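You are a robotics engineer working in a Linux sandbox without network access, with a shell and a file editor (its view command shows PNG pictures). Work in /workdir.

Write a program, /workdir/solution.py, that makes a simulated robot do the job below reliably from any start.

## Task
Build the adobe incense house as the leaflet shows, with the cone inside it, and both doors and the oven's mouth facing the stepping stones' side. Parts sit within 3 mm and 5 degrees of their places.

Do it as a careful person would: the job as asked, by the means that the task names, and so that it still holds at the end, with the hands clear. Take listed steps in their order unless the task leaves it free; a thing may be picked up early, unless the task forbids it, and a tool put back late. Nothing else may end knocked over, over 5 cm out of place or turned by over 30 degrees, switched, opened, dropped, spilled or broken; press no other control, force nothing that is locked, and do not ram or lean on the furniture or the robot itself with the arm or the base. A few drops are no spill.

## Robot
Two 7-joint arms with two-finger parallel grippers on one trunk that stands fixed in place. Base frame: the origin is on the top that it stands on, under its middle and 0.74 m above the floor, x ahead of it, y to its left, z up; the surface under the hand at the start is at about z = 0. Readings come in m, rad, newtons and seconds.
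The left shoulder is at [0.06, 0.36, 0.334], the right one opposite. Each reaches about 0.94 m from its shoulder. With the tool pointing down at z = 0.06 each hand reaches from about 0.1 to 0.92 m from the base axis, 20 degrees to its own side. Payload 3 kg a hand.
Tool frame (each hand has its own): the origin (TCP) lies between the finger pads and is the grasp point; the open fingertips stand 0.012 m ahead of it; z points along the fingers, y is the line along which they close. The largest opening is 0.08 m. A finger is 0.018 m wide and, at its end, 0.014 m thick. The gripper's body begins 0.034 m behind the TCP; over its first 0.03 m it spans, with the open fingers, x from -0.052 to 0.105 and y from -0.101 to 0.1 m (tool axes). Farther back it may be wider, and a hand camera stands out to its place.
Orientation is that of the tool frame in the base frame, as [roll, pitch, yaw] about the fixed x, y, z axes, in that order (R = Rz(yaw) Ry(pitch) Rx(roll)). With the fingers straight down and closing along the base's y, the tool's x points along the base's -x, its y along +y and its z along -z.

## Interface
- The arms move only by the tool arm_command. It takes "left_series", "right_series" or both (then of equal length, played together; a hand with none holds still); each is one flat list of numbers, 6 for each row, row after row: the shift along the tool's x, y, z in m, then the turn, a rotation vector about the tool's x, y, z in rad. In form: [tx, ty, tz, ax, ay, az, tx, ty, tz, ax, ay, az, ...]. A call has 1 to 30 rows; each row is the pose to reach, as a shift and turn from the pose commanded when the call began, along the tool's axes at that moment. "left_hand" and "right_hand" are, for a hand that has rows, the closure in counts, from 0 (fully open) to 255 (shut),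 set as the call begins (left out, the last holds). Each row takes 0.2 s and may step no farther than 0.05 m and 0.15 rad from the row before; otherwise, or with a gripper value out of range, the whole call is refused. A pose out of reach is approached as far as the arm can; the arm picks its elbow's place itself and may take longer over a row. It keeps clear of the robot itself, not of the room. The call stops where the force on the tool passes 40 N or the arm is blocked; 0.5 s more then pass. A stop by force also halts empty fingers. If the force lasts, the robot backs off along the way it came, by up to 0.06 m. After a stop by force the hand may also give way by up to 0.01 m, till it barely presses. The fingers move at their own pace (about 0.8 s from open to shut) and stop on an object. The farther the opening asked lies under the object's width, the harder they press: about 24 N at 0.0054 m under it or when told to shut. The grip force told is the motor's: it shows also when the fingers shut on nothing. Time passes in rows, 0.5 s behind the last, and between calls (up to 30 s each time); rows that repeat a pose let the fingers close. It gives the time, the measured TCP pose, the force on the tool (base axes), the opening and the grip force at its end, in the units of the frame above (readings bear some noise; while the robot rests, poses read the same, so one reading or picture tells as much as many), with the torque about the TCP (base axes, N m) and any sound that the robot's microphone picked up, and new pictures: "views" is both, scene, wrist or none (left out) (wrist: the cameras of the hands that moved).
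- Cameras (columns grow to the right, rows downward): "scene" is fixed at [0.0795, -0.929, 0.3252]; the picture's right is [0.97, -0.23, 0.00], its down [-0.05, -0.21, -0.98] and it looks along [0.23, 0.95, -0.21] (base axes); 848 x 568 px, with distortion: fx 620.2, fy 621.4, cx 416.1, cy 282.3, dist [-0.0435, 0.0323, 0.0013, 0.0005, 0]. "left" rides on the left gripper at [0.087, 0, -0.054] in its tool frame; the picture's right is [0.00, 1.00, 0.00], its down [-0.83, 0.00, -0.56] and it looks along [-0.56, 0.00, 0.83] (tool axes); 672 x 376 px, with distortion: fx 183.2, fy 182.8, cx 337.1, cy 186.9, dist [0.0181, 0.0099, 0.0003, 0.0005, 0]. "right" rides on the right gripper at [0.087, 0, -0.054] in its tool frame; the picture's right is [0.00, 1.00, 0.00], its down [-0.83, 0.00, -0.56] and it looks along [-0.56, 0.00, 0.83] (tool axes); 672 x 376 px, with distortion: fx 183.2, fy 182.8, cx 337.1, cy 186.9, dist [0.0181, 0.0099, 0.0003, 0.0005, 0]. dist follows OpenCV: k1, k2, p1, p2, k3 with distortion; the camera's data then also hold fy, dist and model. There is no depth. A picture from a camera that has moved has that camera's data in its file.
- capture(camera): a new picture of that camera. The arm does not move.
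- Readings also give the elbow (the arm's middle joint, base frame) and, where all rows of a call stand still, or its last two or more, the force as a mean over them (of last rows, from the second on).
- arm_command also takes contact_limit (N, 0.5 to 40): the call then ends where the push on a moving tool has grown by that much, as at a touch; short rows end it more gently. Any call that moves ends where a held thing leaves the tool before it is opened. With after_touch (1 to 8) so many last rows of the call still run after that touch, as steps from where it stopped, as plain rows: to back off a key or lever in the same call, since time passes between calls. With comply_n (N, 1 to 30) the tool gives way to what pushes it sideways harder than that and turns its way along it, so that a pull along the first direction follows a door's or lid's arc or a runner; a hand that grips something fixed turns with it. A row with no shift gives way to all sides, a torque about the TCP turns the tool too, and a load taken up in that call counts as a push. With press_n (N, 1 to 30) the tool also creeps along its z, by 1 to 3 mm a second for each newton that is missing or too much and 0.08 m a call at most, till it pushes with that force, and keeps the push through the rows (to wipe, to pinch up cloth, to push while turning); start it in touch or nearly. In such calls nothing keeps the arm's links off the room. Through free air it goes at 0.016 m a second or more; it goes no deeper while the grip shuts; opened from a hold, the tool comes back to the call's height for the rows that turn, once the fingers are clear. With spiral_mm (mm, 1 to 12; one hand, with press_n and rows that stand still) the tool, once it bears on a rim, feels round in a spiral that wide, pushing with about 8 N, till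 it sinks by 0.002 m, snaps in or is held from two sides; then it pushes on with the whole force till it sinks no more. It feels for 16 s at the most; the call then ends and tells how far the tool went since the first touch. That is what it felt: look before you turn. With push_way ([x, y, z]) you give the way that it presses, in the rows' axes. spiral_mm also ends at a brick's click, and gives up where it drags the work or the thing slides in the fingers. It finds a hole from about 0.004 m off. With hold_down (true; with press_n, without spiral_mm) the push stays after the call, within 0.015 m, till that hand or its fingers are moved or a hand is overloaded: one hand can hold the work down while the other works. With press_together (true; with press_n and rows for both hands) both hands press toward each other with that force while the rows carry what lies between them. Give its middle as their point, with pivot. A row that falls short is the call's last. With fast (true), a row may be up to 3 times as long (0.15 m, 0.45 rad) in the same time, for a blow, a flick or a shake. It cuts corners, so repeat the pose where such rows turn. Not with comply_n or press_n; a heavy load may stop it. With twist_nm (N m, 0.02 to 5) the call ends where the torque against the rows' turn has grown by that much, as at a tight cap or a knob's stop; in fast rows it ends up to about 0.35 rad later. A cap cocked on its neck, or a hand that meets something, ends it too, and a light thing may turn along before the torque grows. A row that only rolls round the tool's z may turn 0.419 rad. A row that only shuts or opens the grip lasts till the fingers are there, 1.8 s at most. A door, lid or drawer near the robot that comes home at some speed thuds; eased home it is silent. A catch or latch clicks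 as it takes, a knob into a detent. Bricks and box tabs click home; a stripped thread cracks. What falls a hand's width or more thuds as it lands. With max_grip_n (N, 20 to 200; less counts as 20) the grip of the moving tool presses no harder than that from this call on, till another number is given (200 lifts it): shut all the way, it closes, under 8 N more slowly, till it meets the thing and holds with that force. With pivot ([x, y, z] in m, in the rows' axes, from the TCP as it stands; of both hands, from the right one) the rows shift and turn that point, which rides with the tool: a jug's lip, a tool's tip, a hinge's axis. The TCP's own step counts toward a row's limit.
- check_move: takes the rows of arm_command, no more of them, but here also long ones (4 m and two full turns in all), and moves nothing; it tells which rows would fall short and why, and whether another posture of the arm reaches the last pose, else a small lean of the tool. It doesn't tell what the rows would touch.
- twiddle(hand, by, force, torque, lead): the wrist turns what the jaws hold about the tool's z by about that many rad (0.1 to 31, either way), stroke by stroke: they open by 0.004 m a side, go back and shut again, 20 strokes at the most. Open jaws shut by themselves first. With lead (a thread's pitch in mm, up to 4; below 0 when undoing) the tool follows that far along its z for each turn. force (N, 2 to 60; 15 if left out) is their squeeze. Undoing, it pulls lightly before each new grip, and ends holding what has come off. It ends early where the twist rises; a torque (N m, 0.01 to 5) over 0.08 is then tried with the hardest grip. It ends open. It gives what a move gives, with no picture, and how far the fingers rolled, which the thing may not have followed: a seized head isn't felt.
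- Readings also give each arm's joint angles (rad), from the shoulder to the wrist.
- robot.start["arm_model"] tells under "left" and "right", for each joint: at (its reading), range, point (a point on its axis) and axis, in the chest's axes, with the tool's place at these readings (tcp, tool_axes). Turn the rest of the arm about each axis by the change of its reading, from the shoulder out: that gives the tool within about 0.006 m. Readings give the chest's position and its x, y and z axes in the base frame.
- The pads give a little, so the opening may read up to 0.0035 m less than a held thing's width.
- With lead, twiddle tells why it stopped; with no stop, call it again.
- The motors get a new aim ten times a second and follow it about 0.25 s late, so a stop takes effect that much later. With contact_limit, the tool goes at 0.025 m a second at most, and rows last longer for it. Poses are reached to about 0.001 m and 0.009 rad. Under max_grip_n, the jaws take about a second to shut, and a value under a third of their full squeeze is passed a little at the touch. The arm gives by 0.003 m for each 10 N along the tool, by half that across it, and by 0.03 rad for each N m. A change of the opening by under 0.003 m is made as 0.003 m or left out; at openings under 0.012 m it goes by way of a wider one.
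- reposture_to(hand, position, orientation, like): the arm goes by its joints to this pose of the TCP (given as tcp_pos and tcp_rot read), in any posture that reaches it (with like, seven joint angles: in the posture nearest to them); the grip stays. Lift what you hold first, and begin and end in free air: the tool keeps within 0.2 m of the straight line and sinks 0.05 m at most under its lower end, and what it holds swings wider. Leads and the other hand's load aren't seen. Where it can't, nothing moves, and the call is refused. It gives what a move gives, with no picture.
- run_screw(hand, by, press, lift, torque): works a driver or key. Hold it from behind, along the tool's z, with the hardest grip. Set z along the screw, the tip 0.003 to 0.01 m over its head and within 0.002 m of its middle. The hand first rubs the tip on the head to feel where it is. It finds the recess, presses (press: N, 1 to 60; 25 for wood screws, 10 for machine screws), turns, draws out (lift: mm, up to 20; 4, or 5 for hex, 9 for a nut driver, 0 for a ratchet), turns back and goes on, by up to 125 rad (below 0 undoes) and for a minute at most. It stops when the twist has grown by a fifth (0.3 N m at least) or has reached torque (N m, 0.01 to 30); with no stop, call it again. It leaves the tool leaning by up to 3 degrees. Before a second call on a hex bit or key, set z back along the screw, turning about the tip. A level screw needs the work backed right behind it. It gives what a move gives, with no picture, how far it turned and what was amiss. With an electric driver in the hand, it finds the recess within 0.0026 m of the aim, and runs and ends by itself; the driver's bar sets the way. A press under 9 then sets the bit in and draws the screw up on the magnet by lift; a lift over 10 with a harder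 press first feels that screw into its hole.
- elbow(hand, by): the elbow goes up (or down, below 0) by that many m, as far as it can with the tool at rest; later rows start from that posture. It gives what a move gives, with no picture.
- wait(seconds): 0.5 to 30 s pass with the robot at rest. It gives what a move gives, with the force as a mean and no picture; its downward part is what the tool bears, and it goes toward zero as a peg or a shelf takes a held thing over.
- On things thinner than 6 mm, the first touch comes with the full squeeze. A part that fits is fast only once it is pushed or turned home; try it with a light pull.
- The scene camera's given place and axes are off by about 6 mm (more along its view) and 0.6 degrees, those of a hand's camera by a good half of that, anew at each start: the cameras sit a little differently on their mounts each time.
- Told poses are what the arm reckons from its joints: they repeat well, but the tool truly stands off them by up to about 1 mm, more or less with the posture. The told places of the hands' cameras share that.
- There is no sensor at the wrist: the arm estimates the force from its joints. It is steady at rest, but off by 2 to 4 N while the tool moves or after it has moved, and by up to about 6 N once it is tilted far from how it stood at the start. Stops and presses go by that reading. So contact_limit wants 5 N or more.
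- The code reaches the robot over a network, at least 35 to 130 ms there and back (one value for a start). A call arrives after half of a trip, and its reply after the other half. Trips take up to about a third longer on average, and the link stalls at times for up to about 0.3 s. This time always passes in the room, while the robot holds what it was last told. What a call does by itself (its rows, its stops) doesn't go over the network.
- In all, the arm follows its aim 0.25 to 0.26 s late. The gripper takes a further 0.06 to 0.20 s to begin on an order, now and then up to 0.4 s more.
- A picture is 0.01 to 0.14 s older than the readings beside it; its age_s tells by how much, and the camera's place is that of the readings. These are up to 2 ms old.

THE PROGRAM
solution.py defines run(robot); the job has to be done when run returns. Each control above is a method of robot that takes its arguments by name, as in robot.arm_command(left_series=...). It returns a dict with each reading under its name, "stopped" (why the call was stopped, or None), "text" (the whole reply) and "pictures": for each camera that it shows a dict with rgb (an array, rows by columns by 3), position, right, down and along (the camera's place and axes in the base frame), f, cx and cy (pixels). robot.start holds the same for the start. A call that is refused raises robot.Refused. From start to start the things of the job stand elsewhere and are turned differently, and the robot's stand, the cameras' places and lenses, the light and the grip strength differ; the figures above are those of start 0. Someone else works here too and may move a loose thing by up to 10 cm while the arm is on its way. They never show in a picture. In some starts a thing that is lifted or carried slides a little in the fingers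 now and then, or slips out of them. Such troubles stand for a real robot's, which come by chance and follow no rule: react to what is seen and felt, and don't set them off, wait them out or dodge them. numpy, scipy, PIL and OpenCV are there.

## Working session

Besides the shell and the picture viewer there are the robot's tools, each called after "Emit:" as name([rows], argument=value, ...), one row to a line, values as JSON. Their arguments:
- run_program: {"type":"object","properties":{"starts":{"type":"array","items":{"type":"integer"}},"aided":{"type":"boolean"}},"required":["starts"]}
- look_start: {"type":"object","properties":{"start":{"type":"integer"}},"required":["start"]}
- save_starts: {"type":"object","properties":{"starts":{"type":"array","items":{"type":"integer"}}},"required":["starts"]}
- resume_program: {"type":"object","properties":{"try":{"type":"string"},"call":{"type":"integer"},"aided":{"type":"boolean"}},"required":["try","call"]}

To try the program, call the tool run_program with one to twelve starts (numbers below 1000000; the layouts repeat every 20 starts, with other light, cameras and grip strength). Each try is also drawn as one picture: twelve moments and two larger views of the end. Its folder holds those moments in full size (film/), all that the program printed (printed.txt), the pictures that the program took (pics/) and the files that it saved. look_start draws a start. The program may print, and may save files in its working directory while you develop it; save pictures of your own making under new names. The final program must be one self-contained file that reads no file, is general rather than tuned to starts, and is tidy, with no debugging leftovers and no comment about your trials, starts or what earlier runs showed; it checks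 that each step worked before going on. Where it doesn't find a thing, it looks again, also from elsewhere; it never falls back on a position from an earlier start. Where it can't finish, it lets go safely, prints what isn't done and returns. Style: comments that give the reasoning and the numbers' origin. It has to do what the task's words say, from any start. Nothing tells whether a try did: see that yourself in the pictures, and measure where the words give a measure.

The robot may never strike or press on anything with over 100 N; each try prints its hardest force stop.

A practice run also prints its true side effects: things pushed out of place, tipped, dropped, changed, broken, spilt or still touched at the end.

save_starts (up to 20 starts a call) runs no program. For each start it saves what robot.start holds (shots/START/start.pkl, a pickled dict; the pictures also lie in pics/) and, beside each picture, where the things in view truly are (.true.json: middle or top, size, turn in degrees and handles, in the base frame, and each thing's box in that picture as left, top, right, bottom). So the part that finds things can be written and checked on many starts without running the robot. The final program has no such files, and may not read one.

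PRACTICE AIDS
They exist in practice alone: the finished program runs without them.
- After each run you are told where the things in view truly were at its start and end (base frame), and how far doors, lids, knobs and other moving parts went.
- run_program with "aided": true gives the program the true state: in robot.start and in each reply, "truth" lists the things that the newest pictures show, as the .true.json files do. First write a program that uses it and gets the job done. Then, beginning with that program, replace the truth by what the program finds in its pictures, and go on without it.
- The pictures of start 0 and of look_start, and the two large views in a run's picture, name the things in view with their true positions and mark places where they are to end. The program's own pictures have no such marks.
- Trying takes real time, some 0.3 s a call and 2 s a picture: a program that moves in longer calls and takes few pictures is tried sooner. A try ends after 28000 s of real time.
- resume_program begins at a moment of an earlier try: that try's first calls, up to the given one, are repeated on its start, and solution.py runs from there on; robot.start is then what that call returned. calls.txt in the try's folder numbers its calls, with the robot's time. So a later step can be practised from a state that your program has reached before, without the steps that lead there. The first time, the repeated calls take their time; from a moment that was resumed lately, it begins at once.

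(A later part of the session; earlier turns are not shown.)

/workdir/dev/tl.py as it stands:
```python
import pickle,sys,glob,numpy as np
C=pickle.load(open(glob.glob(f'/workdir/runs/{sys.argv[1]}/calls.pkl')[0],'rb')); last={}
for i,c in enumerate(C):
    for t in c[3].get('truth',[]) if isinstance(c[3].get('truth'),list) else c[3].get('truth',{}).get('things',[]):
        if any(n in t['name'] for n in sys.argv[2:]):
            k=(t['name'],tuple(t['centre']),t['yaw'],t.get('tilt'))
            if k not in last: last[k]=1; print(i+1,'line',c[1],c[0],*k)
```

View /workdir/pics/a.png

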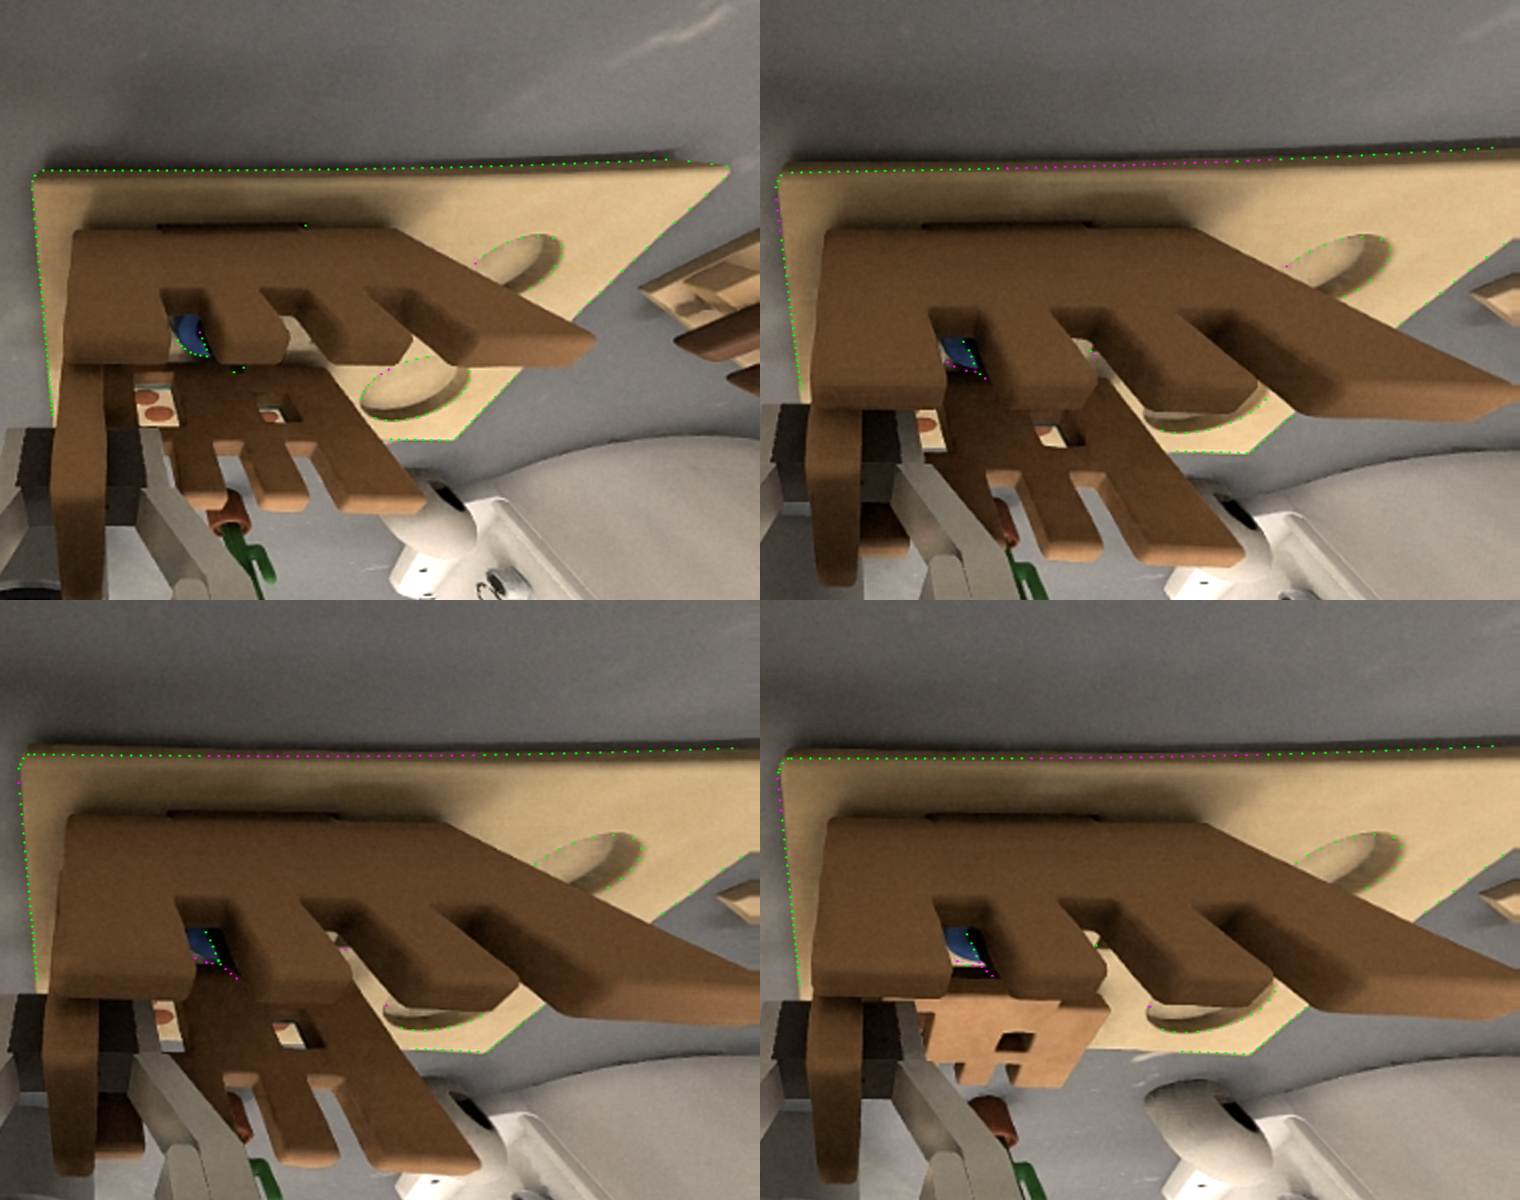

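```bash
cd /workdir && for s in 80 89 93; do echo "#### $s"; grep -E "^==|house #|lowered|seated [a-z]+ ?[a-z]*:|MOVED|lean|Looking|The " runs/022_start$s/log.txt | sed -e 's/ *house /h/' -e 's/| plinth //' -e 's/ *lowered [a-z ]*:/ L/' -e 's/ mm left//' | cut -c1-150 | awk '/^==/{printf "\n%s:",$0;next}{printf " %s;",$0}' | cut -c1-900 | head -40; echo; done
```

```text
#### 80

== incense holder 122.7:
== incense holder 209.7: h#28 420 1.00 [-0.3 0.2 -0.3 0.1 0.1 -0.0]; h#29 423 1.00 [-0.1 0.1 0.1 0.2 0.0 -0.0];  L 0.4 (0, 0) 0.0; h#30 444 1.00 [-0.4 -0.1 0.1 -0.1 0.1 0.1];    seated incense holder: 0.15 [-0.1 0.4 -0.0 -0.3 -0.3 -0.2];
== incense cone 276.9: h#34 387 0.99 [0.5 -0.8 0.0 -0.2 -0.1 0.0]; h#35 393 0.94 [-0.1 0.2 0.1 -0.1 -0.1 0.0];  L -0.4 (0, 0) 0.0; h#36 405 0.99 [-0.1 -0.1 -0.1 -0.0 -0.0 0.0];    seated incense cone: 0.05 [0.1 -0.1 0.1 0.0 -0.1 90.1];
== door wall 332.1: h#41 331 1.00 [0.1 0.5 0.1 0.1 -0.0 -0.0]; h#42 372 0.99 [-0.2 -0.1 0.2 -0.0 0.1 -0.0];  L -0.7 (0, 0) 0.0; h#43 339 0.99 [0.1 -0.1 -0.1 0.0 -0.1 -0.0];    seated door wall: 0.19 [-0.1 0.2 0.2 -0.5 -0.4 -0.0];
== plain wall 394.0: h#48 381 0.90 [-0.2 0.4 -0.3 -0.1 -0.0 0.1]; h#49 444 0.83 [0.3 0.0 0.0 -0.1 0.0 -0.1];  L 0.2 (0, 0) 0.0; h#50 427 0.86 [-0.0 -0.2 0.1 0.0 0.0 0.1];    seated plain wall: 0.20 [-0.4 0.3 -0.2 0.2 -0.2 -0.3];
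== left wall 455.4: h#55 464 0.89 [0.2 -0.4 0.2 0.0 -0.1 0.0]; h#56 476 0.87 [-0.3 -0.3 -0.4 -0.1 0.0 0.0];      lean [ 0.0  0.0];  L 30.1 (0, 0) 0.0; h#57 215 0.98 [0.2 0.4 0.1 0.2 -0.2 -0.1];      lean [-0.5  0.3];  L 10.1 (0, 0) 0.0; h#58 170 0.97 [0.1 -0.2 0.3 -0.0 -0.1 0.1];      lean [-0.4  0.2];  L 0.4 (0, 0) 0.0; h#59 490 0.86 [0.2 -0.0 -0.2 -0.1 0.2 -0.1];    seated left wall: 0.16 [0.1 0.3 -0.0 0.8 -0.2 0.2];
== right wall 534.3: h#64 488 0.83 [-0.3 0.1 0.1 0.1 -0.0 0.0]; h#65 504 0.85 [-0.2 -0.1 -0.3 -0.0 -0.0 0.1];      lean [ 0.0  0.0];  L 30.8 (0, 0) 0.0; h#66 282 0.98 [0.6 -0.0 0.2 0.1 -0.0 -0.1];      lean [ 1.1 -0.2];  L 9.9 (0, 0) 1.0; h#67 280 0.96 [-0.3 -0.0 0.3 -0.1 0.1 -0.1];      lean [ 0.6 -0.1];  L -1.0 (0, 0) 1.0; h#68 516 0.87 [0.2 0.0 -0.0 -0.0 0.1 0.1];    seated right wall: 0.45 [1.4 -0.2 -0.0 0.0 -0.1 0.1];
== left beam 610.5: h#72 462 0.87 [-0.0 0.0 -0.1 0.3 0.1 -0.1]; h#73 530 0.85 [0.1 0.3 -0.0 0.1 -0.1 -0.0];  L -0.8 (0, 0) 0.0; h#74 519 0.88 [-0.2 -0.1 0.0 -0.1 0.0 0.1];    seated left beam: 0.45 [-0.6 1.2 -0.1 -0.0 0.7 -0.3];
== right beam 666.4: h#78 567 0.93 [0.1 -0.1 -0.0 -0.0 -0.0 -0.0]; h#79 673 0.91 [0.1 -0.2 0.1 -0.1 -0.0 -0.0];  L -0.7 (0, 0) 0.0; h#80 640 0.91 [0.2 0.1 -0.0 -0.0 0.0 0.1];    seated right beam: 0.36 [-1.1 0.4 -0.0 0.1 0.6 0.3];
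== middle beam 725.2: h#84 586 0.90 [-0.3 0.1 -0.1 -0.0 0.1 -0.1]; h#85 647 0.89 [-0.0 -0.1 0.2 -0.0 0.0 0.1];  L -0.3 (0, 0) 0.0; h#86 638 0.86 [0.1 -0.1 -0.5 0.1 -0.0 -0.0];    seated middle beam: 0.34 [-0.2 0.9 0.4 -0.1 0.7 -0.2];
== flat roof 785.4:
== flat roof 851.4: h#98 270 0.93 [-0.5 0.3 0.1 0.1 0.1 -0.0]; h#99 408 0.90 [0.1 0.1 0.2 0.1 0.0 -0.0];  L 0.1 (0, 0) 0.0; h#100 407 0.91 [-0.1 -0.1 -0.3 -0.1 -0.1 -0.0];    seated flat roof: 0.27 [-0.5 0.4 0.4 -0.1 0.1 0.3];
== upper room 922.9: h#105 415 0.90 [0.6 -0.5 -0.1 -0.0 0.0 0.1]; h#106 424 0.92 [-0.3 0.1 0.2 0.1 0.1 -0.1];  L 1.6 (0, 0) 0.0; h#107 412 0.90 [0.1 -0.2 0.2 -0.0 0.1 -0.0];  L 1.3 (0, 0) 0.0; h#108 425 0.90 [-0.1 0.0 0.2 -0.0 0.0 0.1];    seated upper room: 0.42 [-1.1 -0.6 -0.0 -0.6 -0.3 -0.1];
== chimney pot 1008.3:      track #113 0.59 0.02 0.17 0.10 0.12 0.38 MOVED [3.3 -0.0 12.6 0.0 5.3 0.0]; h#113 473 0.93 [-0.1 0.5 -0.0 0.1 -0.1 -0.0];      track #114 0.96 0.49 0.47 0.50 0.27 0.96 MOVED [0.6 0.0 2.6 -0.0 -7.0 0.0]; h#114 452 0.95 [0.1 0.2 0.2 -0.0 -0.1 0.0]; h#115 471 0.95 [-0.1 -0.2 -0.2 -0.0 -0.0 -0.0]; h#116 471 0.91 [-0.2 0.2 0.2 -0.0 0.0 0.1];  L 2.7 (0, 0) 0.0; h#117 473 0.94 [0.2 -0.3 -0.2 0.0 -0.0 -0.0];  L 2.8 (0, 0) 0.0; h#118 467 0.92 [-0.0 0.2 0.1 0.0 -0.0 0.0];  L 2.8 (-0.8, 0) 0.0; h#119 475 0.93 [-0.2 -0.1 -0.1 0.0 0.0 -0.1];  L 3.1 (0.8, 0) 0.0; h#120 473 0.93 [0.1 0.1 0.4 -0.1 0.1 0.0];  L 2.4 (0, 0.8) 0.0; h#121 471 0.94 [0.3 0.0 -0.2 0.1 -0.1 0.0];  L 2.5 (0, -0.8) 0.0; h#122 471 0.94 [-0.6 -0.3 -0.3 -0.0 -0.0 -0.1];  L 2.9 (-1.6, 0) 0.0; h#123 473 0.94 [0.2 0.4 0.1 0.0 0.1 0.0];  L 2.8 (1.6, 0) 0.0; Looking again: the chimney pot does not go in.;
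== chimney pot 1140.7:
== left wall 1235.4: Looking again: the right arm stopped: stopped in row 13 (right hand): the held thing left the tool; the commanded pose is now the measured one.;
== left wall 1249.7: The chimney has slipped out of the fingers.;
== left wall 1365.8:
== left wall 1445.2:      track #165 0.95 0.31 0.26 0.35 0.42 0.95 MOVED [0.0 -0.0 6.0 0.0 0.0 -0.0];
== left wall 1512.0: Looking again: no arm can take the short wall where it stands.;
== left wall 1512.0:
== flat roof 1624.1: h#190 464 0.92 [0.0 0.3 -0.1 0.0 -0.1 -0.0]; h#191 457 0.95 [-0.2 0.3 -0.0 0.0 -0.0 0.0];  L 0.8 (0, 0) 0.0; h#192 452 0.94 [0.5 -0.4 -0.1 -0.0 -0.1 0.0];    seated flat roof: 0.47 [0.3 1.3 0.2 -0.5 -0.1 0.5];
== upper room 1693.1: h#197 393 0.95 [-0.8 0.2 0.1 0.1 0.0 -0.0]; h#198 432 0.94 [-0.1 -0.1 -0.0 0.0 0.0 0.0];  L 1.4 (0, 0) 0.0; h#199 414 0.95 [0.0 0.2 -0.1 -0.0 -0.0 -0.0];    seated upper room: 0.69 [-1.0 1.5 0.2 -0.9 0.1 -0.3];
== chimney pot 1758.8: Looking again: no arm can take the chimney where it stands.;
== chimney pot 1758.8:
== chimney pot 1811.7: Looking again: no arm can take the chimney where it stands.;
== chimney pot 1811.7:
== chimney pot 1872.1: Looking again: the chimney is out of the right arm's reach.;
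== chimney pot 1898.6:
== chimney pot 1960.4: Looking again: no arm can take the chimney where it stands.;
== chimney pot 1960.4:
== chimney pot 2018.0: Looking again: the chimney is out of the right arm's reach.;
== chimney pot 2043.8:
== chimney pot 2105.7: Looking again: no arm can take the chimney where it stands.;
== chimney pot 2105.7:
== chimney pot 2163.5: Looking again: the chimney is out of the right arm's reach.;
== chimney pot 2189.8:

#### 89

== incense holder 123.2: h#22 394 0.97 [0.2 -0.2 0.3 -0.1 -0.1 -0.0]; h#23 403 0.96 [0.0 0.1 0.1 0.0 0.1 -0.1];  L -0.6 (0, 0) 0.0; h#24 411 1.00 [0.1 -0.0 -0.1 0.0 -0.0 0.0];    seated incense holder: 0.10 [-0.1 -0.1 0.1 0.5 0.1 75.2];
== incense cone 211.9: h#29 415 0.89 [-0.8 1.8 0.1 0.0 -0.1 0.2]; h#30 409 0.95 [0.0 -0.3 0.1 -0.1 -0.1 0.1];  L 0.4 (0, 0) 0.0; h#31 414 0.91 [-0.1 0.4 -0.2 0.1 0.0 -0.0];    seated incense cone: 0.30 [0.5 -0.7 0.2 0.1 0.0 74.8];
== door wall 276.4: h#36 280 0.96 [0.6 0.1 -0.3 -0.1 0.1 -0.0]; h#37 325 0.92 [-0.6 -0.2 0.3 0.0 0.0 -0.0];  L -0.1 (0, 0) 0.0; h#38 292 0.87 [1.0 0.4 -0.4 -0.0 0.2 0.1];    seated door wall: 0.54 [-1.4 0.0 0.2 0.5 -0.2 0.1];
== plain wall 338.9: h#43 351 0.88 [-0.1 -0.9 -0.7 -0.2 0.1 -0.1]; h#44 399 0.80 [0.7 -0.2 0.4 0.0 -0.2 -0.3];  L 5.6 (0, 0) 0.0; h#45 397 0.79 [-0.0 0.2 -0.1 -0.0 -0.1 0.1];  L 6.4 (0, 0) 0.0; h#46 402 0.76 [-0.2 -0.2 0.1 -0.1 0.1 -0.2];  L 1.1 (-0.8, 0) 0.0; h#47 383 0.82 [-0.0 0.1 -0.4 0.1 0.1 0.2];    seated plain wall: 0.19 [-0.6 0.4 0.3 0.8 0.2 0.2];
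== left wall 416.6: h#52 472 0.81 [-0.5 0.0 0.6 0.1 -0.0 0.1]; h#53 473 0.78 [-0.4 0.5 0.2 0.1 0.1 0.0];      lean [ 0.0  0.0];  L 30.6 (0, 0) 0.0; h#54 188 0.98 [-0.5 -0.2 0.6 0.2 -0.1 0.1];      lean [-0.4  0.5];  L 10.0 (0, 0) 0.0; h#55 165 0.99 [0.1 -0.2 0.2 0.1 -0.1 -0.1];      lean [-0.2  0.5];  L -0.8 (0, 0) 0.0; h#56 471 0.83 [0.1 -0.1 -0.4 0.2 0.0 -0.0];    seated left wall: 0.45 [1.2 0.0 0.3 0.4 -0.1 179.5];
== right wall 493.9: h#61 469 0.88 [0.0 -0.2 -0.9 0.0 -0.1 0.2]; h#62 479 0.84 [-0.0 -0.4 -0.1 -0.1 -0.1 0.1];      lean [ 0.0  0.0];  L 30.1 (0, 0) 0.0; h#63 276 0.95 [0.0 0.4 0.0 -0.1 -0.0 -0.2];      lean [ 0.6 -0.5];  L 10.7 (0, 0) 0.0; h#64 278 0.94 [0.0 0.3 0.1 0.0 0.0 -0.1];      lean [ 0.6 -0.6];  L -0.2 (0, 0) 0.0; h#65 531 0.83 [-0.2 0.1 0.4 -0.2 -0.0 0.2];    seated right wall: 0.19 [-0.0 -0.5 -0.4 -0.0 0.1 179.9];
== left beam 566.8: h#70 573 0.86 [0.2 0.1 -0.0 -0.2 0.1 -0.2]; h#71 660 0.84 [0.1 0.3 0.3 0.1 -0.0 0.0];  L 0.7 (0, 0) 0.0; h#72 631 0.85 [-0.2 -0.0 -0.3 -0.1 0.0 0.0];    seated left beam: 0.19 [0.2 0.2 0.2 -0.1 -0.8 -0.5];
== right beam 639.2: h#77 663 0.85 [0.1 -0.5 -0.4 0.0 0.0 -0.0]; h#78 773 0.87 [0.2 0.3 0.3 -0.0 -0.0 0.0];  L 0.2 (0, 0) 0.0; h#79 738 0.87 [-0.3 0.2 -0.0 0.1 0.0 0.0];    seated right beam: 0.08 [-0.1 -0.1 -0.1 -0.1 -0.3 -0.2];
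== middle beam 714.0: h#84 663 0.91 [0.3 0.1 0.0 -0.1 0.0 -0.0]; h#85 745 0.90 [0.1 -0.3 -0.3 0.1 -0.1 0.0];  L 0.9 (0, 0) 0.0; h#86 728 0.85 [-0.2 -0.2 0.1 -0.1 -0.1 0.0];    seated middle beam: 0.31 [-0.5 0.8 -0.1 0.1 -0.4 -0.3];
== flat roof 788.0: h#91 420 0.76 [1.1 -1.6 -0.1 0.0 0.1 -0.3]; h#92 425 0.88 [-0.2 0.2 0.2 0.0 -0.1 0.0];  L 1.3 (0, 0) 0.0; h#93 429 0.86 [0.1 0.1 0.1 -0.1 0.2 0.0];    seated flat roof: 0.13 [0.2 -0.3 -0.1 0.1 -0.3 0.1];
== upper room 858.7: h#98 389 0.95 [-0.6 -0.0 0.2 -0.1 0.1 -0.1]; h#99 451 0.93 [0.1 0.0 0.1 0.0 0.0 0.1];  L 0.8 (0, 0) 0.0; h#100 411 0.93 [-0.3 -0.1 -0.4 -0.1 -0.1 0.0];    seated upper room: 0.23 [-0.3 0.4 0.5 0.2 0.1 -0.4];
== chimney pot 923.0: Looking again: the chimney is not where it was seen.;
== chimney pot 952.3:
== chimney pot 1087.0: h#126 581 0.91 [-0.9 0.3 -0.4 0.2 0.4 0.0]; h#127 531 0.87 [0.5 0.1 0.1 -0.1 0.1 0.1];  L 0.6 (0, 0) 0.0; h#128 565 0.90 [-0.1 -0.1 0.1 0.0 -0.1 -0.1];    seated chimney pot: 0.37 [1.2 0.0 -0.0 0.0 -0.5 75.3];
== dome oven 1177.7: h#134 547 0.93 [-0.0 -0.2 -0.2 0.0 -0.4 0.1]; h#135 494 0.85 [0.1 0.1 0.6 -0.1 0.4 -0.1];  L 0.8 (0, 0) 0.0; h#136 588 0.85 [-0.0 -0.1 -0.1 0.2 -0.3 -0.1];    seated dome oven: 0.29 [0.8 0.3 -0.2 0.1 0.0 -0.0];
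== cactus 1284.2: h#143 237 0.84 [-0.1 0.1 -0.1 -0.1 0.1 -0.0]; h#144 215 0.91 [-0.1 -0.2 -0.2 0.1 -0.0 0.2];  L -0.2 (0, 0) 0.0; h#145 263 0.89 [-0.3 0.0 0.0 -0.0 0.0 -0.0];    seated cactus: 0.09 [-0.1 -0.3 0.1 -0.4 -0.3 0.0]; Thehis built.;

#### 93

== incense holder 128.2: h#22 449 0.99 [-0.1 0.2 0.4 -0.0 -0.0 0.0]; h#23 434 0.92 [-0.0 -0.1 -0.1 -0.0 -0.0 -0.0];  L 0.3 (0, 0) 0.0; h#24 467 1.00 [0.0 0.1 0.1 0.0 0.0 0.0];    seated incense holder: 0.22 [-0.5 0.4 -0.1 -0.1 -0.1 90.2];
== incense cone 215.0: h#29 461 1.00 [-0.1 -0.1 -0.2 0.1 0.0 0.0]; h#30 445 0.96 [0.1 0.1 0.3 -0.0 -0.0 -0.0];  L 0.1 (0, 0) 0.0; h#31 463 1.00 [0.1 -0.1 -0.2 0.0 -0.0 -0.0];    seated incense cone: 0.17 [-0.5 0.1 0.2 0.1 0.2 89.8];
== door wall 280.8: h#36 353 1.00 [-0.0 0.2 -0.1 -0.0 0.0 -0.0]; h#37 397 0.99 [-0.3 -0.0 -0.1 -0.0 0.0 -0.0];  L -0.2 (0, 0) 0.0; h#38 381 0.99 [0.2 0.0 -0.0 -0.0 0.1 0.0];    seated door wall: 0.16 [-0.3 -0.3 -0.1 -0.3 -0.2 -0.0];
== plain wall 343.4: h#43 403 0.93 [-0.1 -0.2 -0.1 -0.1 0.0 -0.1]; h#44 487 0.87 [0.0 -0.0 0.5 0.0 -0.0 0.0];  L -0.8 (0, 0) 0.0; h#45 473 0.90 [0.1 0.1 -0.1 -0.0 -0.0 -0.0];    seated plain wall: 0.06 [0.2 0.1 0.0 0.1 -0.2 0.0];
== left wall 408.9: h#50 454 0.84 [0.1 -0.3 -0.3 -0.0 -0.0 0.1]; h#51 460 0.87 [-0.0 -0.1 -0.2 -0.0 0.0 0.0];      lean [ 0.0  0.0];  L 30.4 (0, 0) 0.0; h#52 205 0.97 [0.1 0.0 0.3 0.2 -0.2 0.1];      lean [-0.5  0.7];  L 10.4 (0, 0) 0.0; h#53 182 0.98 [-0.2 -0.1 -0.0 0.1 -0.0 -0.1];      lean [-0.2  0.5];  L -0.1 (0, 0) 0.0; h#54 495 0.89 [0.1 0.0 0.1 -0.1 0.1 -0.0];    seated left wall: 0.15 [0.1 -0.4 -0.2 0.0 0.0 -0.3];
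== right wall 487.2: h#59 457 0.82 [0.3 0.0 -0.3 0.0 -0.0 0.1]; h#60 475 0.83 [0.0 0.0 0.1 0.1 -0.0 0.0];      lean [ 0.0  0.0];  L 30.0 (0, 0) 0.0; h#61 269 0.97 [-0.1 -0.2 -0.1 0.0 0.0 0.0];      lean [-0.2  0.0];  L 10.5 (0, 0) 0.0; h#62 293 0.97 [0.2 0.2 0.2 -0.0 0.0 -0.1];      lean [ 0.2  0.1];  L -0.5 (0, 0) 0.0; h#63 506 0.90 [-0.3 0.0 -0.1 0.0 0.1 0.1];    seated right wall: 0.12 [0.1 -0.4 0.1 0.4 0.3 179.8];
== left beam 568.4: h#68 592 0.92 [0.3 -0.0 0.3 -0.1 -0.0 -0.1];      track #69 0.94 0.77 0.78 0.56 0.80 0.77 MOVED [0.1 -0.2 0.0 -0.0 0.9 -0.0]; h#69 673 0.90 [0.2 -0.0 -0.2 0.1 0.0 -0.0];  L 16.6 (0, 0) 0.0; h#70 333 0.93 [-0.3 -0.0 -0.2 0.1 -0.3 0.1];  L 0.4 (0, 0) 0.0; h#71 652 0.91 [0.0 0.0 -0.0 -0.0 -0.1 -0.0];    seated left beam: 0.28 [0.4 -0.7 0.1 0.3 0.4 -0.3];
== right beam 649.2:      track #76 0.99 0.82 0.99 MOVED [0.3 -0.0 -0.1 -0.0 -2.5 -0.0]; h#76 708 0.91 [-0.3 0.4 0.2 0.1 0.0 0.1]; h#77 660 0.89 [0.3 -0.2 -0.1 -0.0 0.0 -0.1]; h#78 749 0.91 [0.0 -0.4 0.1 0.0 -0.0 -0.0];  L 0.5 (0, 0) 0.0; h#79 727 0.88 [-0.3 0.4 -0.4 0.0 0.1 0.1];    seated right beam: 0.42 [0.3 -1.2 0.3 0.2 0.1 -0.3];
== middle beam 728.6:      track #84 1.00 0.84 0.89 0.90 0.67 1.00 MOVED [0.0 -0.0 1.0 -0.0 -0.1 -0.0]; h#84 543 0.87 [0.3 -0.1 0.0 -0.1 -0.1 0.0]; h#85 548 0.88 [0.1 -0.2 -0.1 0.0 0.1 -0.0]; h#86 571 0.89 [-0.1 -0.2 0.1 -0.0 0.0 0.0];  L 0.3 (0, 0) 0.0; h#87 570 0.87 [-0.2 0.3 0.1 -0.0 0.1 -0.1];    seated middle beam: 0.24 [-0.3 -0.6 -0.1 0.2 0.2 0.3];
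== flat roof 810.0: h#92 577 0.89 [-0.0 0.1 0.1 -0.1 0.1 0.0]; h#93 492 0.82 [-0.0 0.0 0.1 0.0 0.0 -0.0];  L 0.6 (0, 0) 0.0; h#94 483 0.95 [-0.1 0.0 0.0 -0.1 -0.1 -0.0];    seated flat roof: 0.41 [0.3 -1.2 0.2 0.1 -0.0 -0.0];
== upper room 891.3: h#101 393 0.89 [0.8 -0.0 -0.1 0.1 0.0 0.0]; h#102 407 0.91 [-0.4 -0.2 0.0 -0.1 -0.0 -0.1];  L 1.7 (0, 0) 0.0; h#103 397 0.95 [0.2 -0.0 -0.0 0.1 -0.0 0.0];  L 1.8 (0, 0) 0.0; h#104 395 0.94 [-0.3 0.1 -0.1 -0.1 0.1 0.0];  L 1.8 (-0.8, 0) 0.0; h#105 396 0.94 [0.3 -0.2 0.0 0.0 -0.0 0.0];  L 1.8 (0.8, 0) 0.0; h#106 395 0.92 [-0.4 0.0 -0.1 -0.0 -0.0 -0.1];  L 1.7 (0, 0.8) 0.0; h#107 395 0.94 [0.2 0.3 -0.1 0.0 0.0 0.0];  L 1.8 (0, -0.8) 0.0; h#108 392 0.94 [0.1 -0.2 -0.0 -0.1 0.0 -0.0];  L 1.9 (-1.6, 0) 0.0; h#109 397 0.93 [-0.1 -0.0 0.1 -0.0 0.0 -0.0];  L 1.9 (1.6, 0) 0.0; Looking again: the upper room does not go in.;
== upper room 1031.8:
== upper room 1071.8:
== upper room 1175.4: h#128 312 0.80 [0.5 -0.2 0.5 0.1 -0.2 -0.0]; h#129 333 0.78 [-0.3 0.1 0.6 0.1 -0.1 0.1];  L 0.3 (0, 0) 0.0; h#130 410 0.86 [-0.1 0.2 -1.0 -0.2 0.2 -0.2];    seated upper room: 0.62 [0.3 -1.7 0.8 -0.3 0.1 0.5];
== chimney pot 1261.6: h#135 511 0.91 [-0.2 0.3 0.2 0.2 0.1 -0.1]; h#136 485 0.90 [-0.4 -0.2 0.3 -0.1 0.2 -0.1];  L -0.4 (0, 0) 0.0; h#137 508 0.94 [0.5 0.4 -0.0 -0.0 -0.0 0.0];    seated chimney pot: 0.40 [-0.6 -1.0 0.1 0.0 0.1 105.0];
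== dome oven 1332.8: h#144 573 0.91 [0.2 -0.3 -0.1 0.2 0.2 -0.0];      track #145 0.95 0.26 0.41 0.39 0.55 0.95 MOVED [-0.9 0.0 4.5 -0.0 -2.2 -0.0]; h#145 464 0.83 [0.8 -0.6 -0.7 0.2 -0.1 0.3];  L 2.8 (0, 0) 0.0; h#146 468 0.82 [-0.1 0.0 -0.0 -0.1 0.0 -0.0];  L 2.8 (0, 0) 0.0; h#147 459 0.82 [0.2 0.1 0.1 -0.0 0.0 0.0];  L 2.9 (-0.8, 0) 0.0; h#148 458 0.84 [-0.2 0.2 -0.1 0.0 -0.0 0.0];  L 2.8 (0.8, 0) 0.0; h#149 470 0.83 [0.1 -0.2 0.1 0.0 -0.0 0.1];  L 2.4 (0, 0.8) 0.0; h#150 466 0.83 [0.4 0.9 0.1 -0.0 0.0 0.3];  L 2.5 (0, -0.8) 0.0; h#151 468 0.80 [-0.2 -0.2 -0.2 -0.1 -0.0 -0.0];  L 1.5 (-1.6, 0) 0.0; h#152 570 0.85 [-0.2 0.8 0.7 -0.1 0.1 -0.2];    seated dome oven: 0.21 [0.1 0.3 -0.5 -0.5 -0.3 0.2];
== cactus 1492.7: h#159 253 0.83 [-0.5 0.7 0.1 -0.1 0.0 -0.1]; h#160 269 0.94 [-0.7 -0.5 0.0 -0.1 -0.2 0.2];  L -0.3 (0, 0) 0.0; h#161 311 0.96 [0.1 0.1 0.1 0.0 -0.0 -0.0];    seated cactus: 0.29 [-0.2 0.7 -0.2 -0.1 -0.1 -0.4]; Thehis built.;
```

```bash
cd /workdir && awk '/^== chimney pot/{c++} c>=1' runs/022_start80/log.txt | grep -vE "^ +(trim|posture|newest|guides|feel|alikes|look plan|call)|house #" | grep -vE "shown .* (0\.[7-9].|1\.00)$" | cut -c1-250 | sed -n 1,190p
```

```text
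== chimney pot 1008.3
  plan chimney right cost 0.2 [131.2 103.4 19.6 105.0 -0.0 0.0] [286.1 -9.2 90.1 103.2 0.2 -0.5] 7 4 0.18
     measure chimney #109 | chimney 46 0.89 [0.1 0.6 -0.1 0.0 -0.0 -0.0]
     measure chimney #110 | chimney 91 0.92 [0.1 -0.4 0.2 0.0 -0.0 0.0]
     measure chimney #111 | chimney 167 0.92 [0.2 -0.0 0.2 0.0 -0.0 -0.0]
   grip chimney 0.0198 29.9 [1.8, 0.3, 0.4]
     held 0.96 [-0.1 0.1 -0.1 0.0 -0.1 -0.0]
     track #113 0.59 0.02 0.17 0.10 0.12 0.38 MOVED [3.3 -0.0 12.6 0.0 5.3 0.0]
     track #114 0.96 0.49 0.47 0.50 0.27 0.96 MOVED [0.6 0.0 2.6 -0.0 -7.0 0.0]
     track #115 0.96 0.96 
     track #116 1.00 1.00 
   lowered chimney pot: 2.7 mm left (0, 0) 0.0
     track #117 1.00 1.00 
   lowered chimney pot: 2.8 mm left (0, 0) 0.0
     track #118 0.98 0.98 
   lowered chimney pot: 2.8 mm left (-0.8, 0) 0.0
     track #119 1.00 1.00 
   lowered chimney pot: 3.1 mm left (0.8, 0) 0.0
     track #120 1.00 1.00 
   lowered chimney pot: 2.4 mm left (0, 0.8) 0.0
     track #121 1.00 1.00 
   lowered chimney pot: 2.5 mm left (0, -0.8) 0.0
     track #122 1.00 1.00 
   lowered chimney pot: 2.9 mm left (-1.6, 0) 0.0
     track #123 1.00 1.00 
   lowered chimney pot: 2.8 mm left (1.6, 0) 0.0
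Looking again: the chimney pot does not go in.
== chimney pot 1140.7
     shown short wall 42 0.67
     shown short wall 89 0.49
  has left its base: short wall
     shown roof 68 0.37
  has left its base: roof
     shown room 153 0.56
  has left its base: room
     shown holder 0 0.00
     shown cone 0 0.00
     shown short wall 112 0.23
  confirm short wall 119 0.96 [-0.3 -0.8 -0.9 -0.2 0.1 0.2]
  registered short wall [282.5 -34.8 7.5 0.0 -0.0 -1.5] plinth True
  confirm short wall 234 0.85 [-0.5 2.8 3.5 -2.5 0.4 -0.4]
  registered short wall [284.8 70.1 7.7 -0.0 -0.0 -2.0] plinth False
     shown beam 113 0.58
  confirm beam 135 0.93 [0.5 8.0 -0.7 0.7 -0.1 -1.4]
  registered beam [281.0 -8.5 54.7 0.0 0.0 -2.8] plinth True
  confirm roof 234 0.87 [-1.2 4.6 2.4 0.3 0.5 -0.3]
  registered roof [282.3 20.6 65.3 0.0 0.0 -91.8] plinth False
  confirm room 560 0.93 [-1.8 6.5 5.4 0.2 1.0 -0.7]
  registered room [282.9 38.2 72.0 -0.0 0.0 -92.6] plinth False
     shown holder 0 0.00
     shown cone 0 0.00
== left wall 1235.4
Looking again: the right arm stopped: stopped in row 13 (right hand): the held thing left the tool; the commanded pose is now the measured one.
== left wall 1249.7
The chimney has slipped out of the fingers.
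  search chimney 0.54 [315.2 -467.7 -0.1 -0.0 0.0 0.4]
     shown holder 0 0.00
     shown cone 0 0.00
     spot chimney 0.86 0.316 -0.464
  identify [316.0 -464.0 0.0 0.0 0.0 0.0] | chimney 142 0.91 [315.0 -453.2 10.3 54.4 -48.6 77.1]
  registered chimney [315.0 -453.2 9.2 66.7 1.3 2.0] None False
== left wall 1365.8
  plan room right cost 3.8 [283.2 38.0 96.4 177.5 0.0 -0.0] [200.0 180.0 24.5 178.3 0.0 0.0] 7 4 0.18
     measure room #154 | room 75 0.96 [-0.6 0.4 -0.0 0.0 -0.0 -0.2]
     measure room #155 | room 149 0.97 [0.4 -0.2 0.3 -0.0 0.0 0.4]
     measure room #156 | room 244 0.93 [0.0 -0.1 0.3 -0.0 0.0 -0.2]
   grip room 0.0418 29.8 [1.3, -0.2, 0.4]
     held 0.98 [-0.0 -0.0 0.1 0.0 0.0 -0.0]
     track #158 1.00 1.00 
     track #159 0.99 0.99 
     measure room #160 | room 77 1.00 [-0.9 0.1 0.1 0.0 0.0 -0.1]
== left wall 1445.2
  plan roof left cost 6.4 [283.2 38.5 87.7 -181.7 0.0 -0.0] [380.5 -242.0 22.5 -181.7 0.0 0.0] 6 4 0.18
     measure roof #161 | roof 78 0.77 [-1.8 0.2 0.1 0.0 -0.0 2.5]
     measure roof #162 | roof 167 0.95 [1.6 -0.2 -0.3 -0.0 0.0 -2.7]
     measure roof #163 | roof 257 0.93 [-0.0 0.0 -0.3 -0.0 0.0 -0.0]
   grip roof 0.0173 30.0 [-0.3, -0.6, -0.2]
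     held 0.93 [0.4 0.1 0.5 -0.0 -0.1 0.0]
     track #165 0.95 0.31 0.26 0.35 0.42 0.95 MOVED [0.0 -0.0 6.0 0.0 0.0 -0.0]
     track #166 0.96 0.96 
     measure roof #167 | roof 133 0.75 [0.3 0.3 0.2 -0.0 -0.0 0.1]
== left wall 1512.0
Looking again: no arm can take the short wall where it stands.
== left wall 1512.0
     shown short wall 107 0.31
  has left its base: short wall
     shown holder 0 0.00
     shown cone 0 0.00
  confirm short wall 307 0.92 [-0.1 -1.7 0.5 -0.3 -0.1 -0.2]
  registered short wall [285.0 67.5 7.8 -0.0 -0.0 -2.2] plinth True
== flat roof 1624.1
  plan roof left cost 1.3 [432.8 456.7 23.1 28.2 0.0 -0.0] [283.6 33.9 87.2 -1.8 0.4 0.3] 5 5 0.18
     measure roof #186 | roof 107 0.97 [0.8 -0.1 0.1 -0.0 0.0 0.2]
     measure roof #187 | roof 206 0.94 [-0.8 -0.4 0.5 -0.0 -0.0 -0.3]
     measure roof #188 | roof 334 0.93 [-0.1 0.3 1.0 0.0 0.0 -0.0]
   grip roof 0.0173 29.8 [1.1, 0.1, -0.3]
     held 0.95 [-0.4 -0.1 -0.0 0.0 0.1 -0.0]
     track #190 0.96 0.96 
     track #191 0.92 0.92 
   lowered flat roof: 0.8 mm left (0, 0) 0.0
     seated #192 | roof 94 0.90 [0.2 0.4 0.0 -0.1 -0.0 0.6]
   seated flat roof: 0.47 [0.3 1.3 0.2 -0.5 -0.1 0.5]
== upper room 1693.1
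  plan room right cost 0.9 [199.7 180.3 34.0 89.5 0.0 0.0] [284.5 33.7 104.2 88.2 0.1 -0.4] 8 4 0.18
     measure room #193 | room 66 1.00 [0.2 0.8 -0.0 0.0 0.0 -0.7]
     measure room #194 | room 128 1.00 [-0.1 -0.9 1.0 0.0 0.0 -0.2]
     measure room #195 | room 220 0.99 [0.1 0.0 1.5 0.0 0.0 -0.0]
   grip room 0.0353 30.0 [2.0, -1.3, -0.1]
     held 0.96 [0.1 0.2 0.4 -0.0 0.0 0.0]
     track #197 0.96 0.96 
     track #198 0.97 0.97 
   lowered upper room: 1.4 mm left (0, 0) 0.0
     seated #199 | room 79 0.97 [-0.6 -0.0 0.1 -0.4 0.2 -0.1]
   seated upper room: 0.69 [-1.0 1.5 0.2 -0.9 0.1 -0.3]
== chimney pot 1758.8
Looking again: no arm can take the chimney where it stands.
== chimney pot 1758.8
     shown holder 0 0.00
     shown cone 0 0.00
== chimney pot 1811.7
Looking again: no arm can take the chimney where it stands.
== chimney pot 1811.7
     shown holder 0 0.00
     shown cone 0 0.00
== chimney pot 1872.1
   check: right 7/9 [315.6 -475.4 25.5 92.0 0.0 -0.0] joint 4 at its end (1 is at the shoulder) short by 0.04 m and 0.0 rad
  plan chimney right cost 76.1 [315.6 -475.4 25.5 -88.0 -0.0 0.0] [386.3 -229.8 21.8 58.2 -10.3 0.0] 4 5 0.18
     measure chimney #224 | chimney 34 0.85 [0.2 -0.7 0.0 0.0 0.0 1.6]
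     measure chimney #225 | chimney 74 0.89 [0.2 0.2 0.2 0.0 -0.0 -0.6]
   check: right 2/4 [316.2 -475.8 25.5 -87.0 -0.0 0.0] the arm would meet the robot's body short by 0.06 m and 0.0 rad
Looking again: the chimney is out of the right arm's reach.
== chimney pot 1898.6
     shown holder 0 0.00
     shown cone 0 0.00
== chimney pot 1960.4
Looking again: no arm can take the chimney where it stands.
== chimney pot 1960.4
     shown holder 0 0.00
     shown cone 0 0.00
== chimney pot 2018.0
  plan chimney right cost 78.6 [315.7 -475.7 25.5 -88.1 -0.0 0.0] [391.9 -240.4 21.8 -1.7 -10.3 0.0] 4 4 0.18
     measure chimney #250 | chimney 33 0.91 [0.2 -0.3 -0.0 -0.0 0.0 1.4]
     measure chimney #251 | chimney 74 0.93 [0.1 0.2 0.2 0.0 -0.0 -0.5]
   check: right 2/4 [316.2 -475.8 25.5 -87.2 -0.0 0.0] the arm would meet the robot's body short by 0.06 m and 0.0 rad
Looking again: the chimney is out of the right arm's reach.
== chimney pot 2043.8
     shown holder 0 0.00
     shown cone 0 0.00
== chimney pot 2105.7
Looking again: no arm can take the chimney where it stands.
== chimney pot 2105.7
     shown holder 0 0.00
     shown cone 0 0.00
== chimney pot 2163.5
   check: right 7/9 [315.8 -475.3 25.6 92.0 -0.0 -0.0] joint 4 at its end (1 is at the shoulder) short by 0.038 m and 0.0 rad
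  plan chimney right cost 81.2 [315.8 -475.3 25.6 -88.0 0.0 0.0] [386.3 -229.8 21.8 58.2 -10.3 0.0] 4 5 0.18
     measure chimney #276 | chimney 34 0.88 [0.3 -0.9 0.0 0.0 0.0 1.2]
     measure chimney #277 | chimney 75 0.84 [0.0 0.3 0.4 0.0 -0.0 -0.5]
   check: right 2/4 [316.2 -475.8 25.6 -87.3 -0.0 0.0] the arm would meet the robot's body short by 0.06 m and 0.0 rad
Looking again: the chimney is out of the right arm's reach.
== chimney pot 2189.8
     shown holder 0 0.00
     shown cone 0 0.00
Not done: chimney pot, dome oven, cactus.
```

```bash
cd /workdir && python3 dev/tl.py 022_start80 chimney | tail -n +2 | cut -c1-120 | awk 'NR<14 || NR>34' | head -50; cat /tmp/o1 | cut -c1-150 | grep -v "^  plan" 
```

```text
656 line 416 arm_command chimney pot (0.131, 0.103, 0.025) 37.0 0
657 line 416 arm_command chimney pot (0.131, 0.103, 0.086) 38.0 1
659 line 416 arm_command chimney pot (0.286, -0.011, 0.111) 36.0 1
663 line 419 arm_command chimney pot (0.286, -0.005, 0.124) 36.0 5
667 line 422 arm_command chimney pot (0.286, -0.007, 0.126) 36.0 2
670 line 425 arm_command chimney pot (0.286, -0.007, 0.126) 36.0 3
671 line 425 arm_command chimney pot (0.286, -0.007, 0.095) 36.0 3
674 line 430 arm_command chimney pot (0.286, -0.007, 0.085) 36.0 3
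675 line 433 arm_command chimney pot (0.285, -0.008, 0.087) 36.0 3
678 line 435 arm_command chimney pot (0.286, -0.007, 0.088) 35.0 3
679 line 435 arm_command chimney pot (0.286, -0.007, 0.088) 36.0 3
680 line 435 arm_command chimney pot (0.286, -0.008, 0.088) 35.0 3
681 line 436 arm_command chimney pot (0.286, -0.008, 0.085) 35.0 3
720 line 471 arm_command chimney pot (0.285, -0.006, 0.088) 36.0 3
721 line 472 arm_command chimney pot (0.285, -0.005, 0.084) 36.0 3
722 line 475 arm_command chimney pot (0.285, -0.006, 0.087) 35.0 3
723 line 477 arm_command chimney pot (0.285, -0.006, 0.119) 35.0 3
725 line 477 arm_command chimney pot (0.421, -0.632, 0.312) 7.0 1
726 line 477 arm_command chimney pot (0.44, -0.72, 0.336) 3.0 1
747 line 478 arm_command chimney pot (0.44, -0.721, 0.336) 3.0 1
780 line 520 arm_command chimney pot (0.315, -0.466, 0.015) 141.0 115
781 line 524 arm_command chimney pot (0.316, -0.466, 0.015) 138.0 115
== holder [ 0.0  1.0  0.0] tilt 90 [261.8 332.3 16.1 14.2 -120.1 -120.1]
    hold [12.0 3.0 8.0 0.0 -127.3 127.3] w 15.8 released up [0.0, 1.0, -0.0] 23s
    hold [0.0 7.7 7.1 80.2 -80.2 61.5] w 32.2 released up [0.0, 0.59, 0.81] 23s
== holder [-0.0 -0.0 -1.0] tilt 180 [320.0 -260.0 15.8 -176.8 33.7 -0.0]
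    hold [-2.6 -2.6 -2.1 -31.7 -13.1 -131.9] w 32.2 released up [-0.69, -0.69, -0.24] 25s
    hold [-0.0 2.9 11.8 80.2 -80.2 61.5] w 32.2 released up [-0.0, 0.59, 0.81] 38s
== cone [ 0.0  1.0  0.0] tilt 90 [235.4 115.3 7.3 89.3 13.2 13.2]
  NO PLAN 0
== chimney [ 0.0  1.0  0.0] tilt 90 [407.8 -64.4 11.1 58.8 83.5 83.5]
    hold [0.0 9.0 6.6 42.1 -42.1 82.7] w 22.2 released up [-0.0, 0.97, -0.22] 7s
    hold [0.0 8.0 7.0 69.3 69.3 -69.3] w 22.2 released up [0.0, 1.0, 0.0] 21s
    hold [0.0 7.1 20.6 88.7 -88.7 54.3] w 22.2 released up [0.0, 0.31, 0.95] 18s
== chimney [-0.0 -0.0 -1.0] tilt 180 [200.0 160.0 26.0 138.9 -114.4 0.0]
    hold [5.5 1.5 1.3 63.5 8.4 -153.3] w 22.2 released up [0.91, 0.24, -0.33] 30s
    hold [0.0 7.7 19.1 80.2 -80.2 61.5] w 22.2 released up [0.0, 0.41, 0.91] 19s
== oven [ 0.0  1.0  0.0] tilt 90 [332.8 -215.4 21.0 37.6 -104.3 -104.3]
    hold [-0.0 2.9 17.8 80.2 -80.2 61.5] w 41.8 released up [0.0, 0.5, 0.87] 23s
== oven [ 0.0  0.1 -1.0] tilt 95 [303.0 -189.5 22.4 85.8 47.8 43.9]
    hold [-0.0 7.9 18.4 76.7 -76.7 64.2] w 41.8 released up [0.0, 0.5, 0.87] 76s
== cactus [ 0.0  1.0  0.0] tilt 99 [283.7 384.2 15.7 95.3 -33.6 -36.8]
    hold [-0.0 7.9 10.8 62.9 -62.9 73.2] w 25.8 released up [-0.0, 0.99, -0.15] 25s
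    hold [0.0 6.5 50.7 94.8 94.8 -48.3] w 33.0 released up [0.0, 0.21, 0.98] 20s
== room [ 1.0  0.0  0.0] tilt 90 [329.8 387.3 21.0 -97.9 -45.1 -97.9]
    hold [14.7 0.0 25.4 -0.0 -117.0 0.0] w 36.00000000000001 released up [0.33, -0.0, 0.94] 30s
== room [ 0.0  1.0  0.0] tilt 90 [265.0 353.7 19.0 56.9 85.8 85.8]
    hold [0.0 15.5 28.7 94.8 -94.8 48.3] w 42.0 released up [-0.0, 0.22, 0.97] 35s
== room [-0.0 -0.0 -1.0] tilt 180 [319.5 -240.2 32.5 148.4 -101.9 0.0]
    hold [14.1 -0.0 5.9 -68.9 0.0 166.3] w 36.00000000000001 released up [0.96, -0.0, -0.28] 52s
    hold [19.1 0.0 19.6 153.5 -0.0 -94.0] w 36.00000000000001 released up [0.44, 0.0, 0.9] 40s
== roof [-0.0 -0.0 -1.0] tilt 173 [399.6 418.9 19.3 -99.3 143.4 5.7]
    hold [-37.3 -0.0 0.3 10.4 0.0 179.7] w 54.0 released up [-0.0, -0.0, -1.0] 42s
    hold [-37.0 0.0 0.3 -0.0 -0.0 -180.0] w 54.0 released up [0.0, 0.0, -1.0] 27s
    hold [-37.0 -0.0 0.3 -0.0 -0.0 -180.0] w 54.0 released up [0.0, -0.0, -1.0] 21s
    hold [-0.0 0.0 0.3 0.0 -0.0 180.0] w 54.0 released up [0.0, 0.0, -1.0] 27s
== short wall [ 0.0  1.0  0.0] tilt 90 [292.9 434.6 5.0 64.6 -76.1 -76.1]
    hold [0.0 10.7 19.9 58.1 -58.1 75.7] w 54.0 released up [0.0, 0.98, -0.17] 10s
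    hold [0.0 9.3 9.5 69.3 69.3 -69.3] w 54.0 released up [0.0, 1.0, 0.0] 20s
    hold [6.5 9.3 33.4 90.0 -0.0 -0.0] w 66.7 released up [-0.0, 1.0, -0.0] 18s
    hold [0.0 11.2 59.0 100.8 100.8 -41.8] w 54.0 released up [-0.0, -0.0, 1.0] 16s
== short wall [ 1.0  0.0  0.0] tilt 90 [360.2 426.9 27.0 95.1 -48.1 95.1]
    hold [5.7 -0.0 62.7 166.3 -0.0 -68.9] w 10.0 released up [-0.0, 0.0, 1.0] 32s
== plain wall [ 0.0  1.0  0.0] tilt 90 [423.8 449.1 5.0 87.9 22.8 22.8]
    hold [52.5 9.3 36.4 0.0 -127.3 127.3] w 60.7 released up [0.0, 1.0, 0.0] 6s
    hold [42.1 10.7 36.4 -15.7 -119.3 119.3] w 60.7 released up [0.17, 0.98, 0.0] 4s
    hold [15.0 11.2 33.4 -41.8 -100.8 100.8] w 66.7 released up [1.0, -0.0, -0.0] 7s
    hold [48.4 -0.0 58.8 0.0 -126.0 -0.0] w 10.0 released up [-0.0, -0.0, 1.0] 24s
== door wall [-0.0 -1.0 -0.0] tilt 90 [261.6 372.2 5.0 -87.2 26.2 -26.2]
    hold [13.2 -11.3 33.4 34.7 -106.7 -106.7] w 66.7 released up [1.0, 0.0, 0.0] 7s
    hold [48.1 0.0 59.1 -166.3 -0.0 68.9] w 10.0 released up [-0.0, -0.0, 1.0] 31s
== door wall [ 1.0  0.0  0.0] tilt 90 [387.1 400.6 56.0 -28.6 -86.7 -28.6]
    hold [50.6 0.0 63.6 0.0 -145.0 -0.0] w 10.0 released up [-0.0, -0.0, 1.0] 27s
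```

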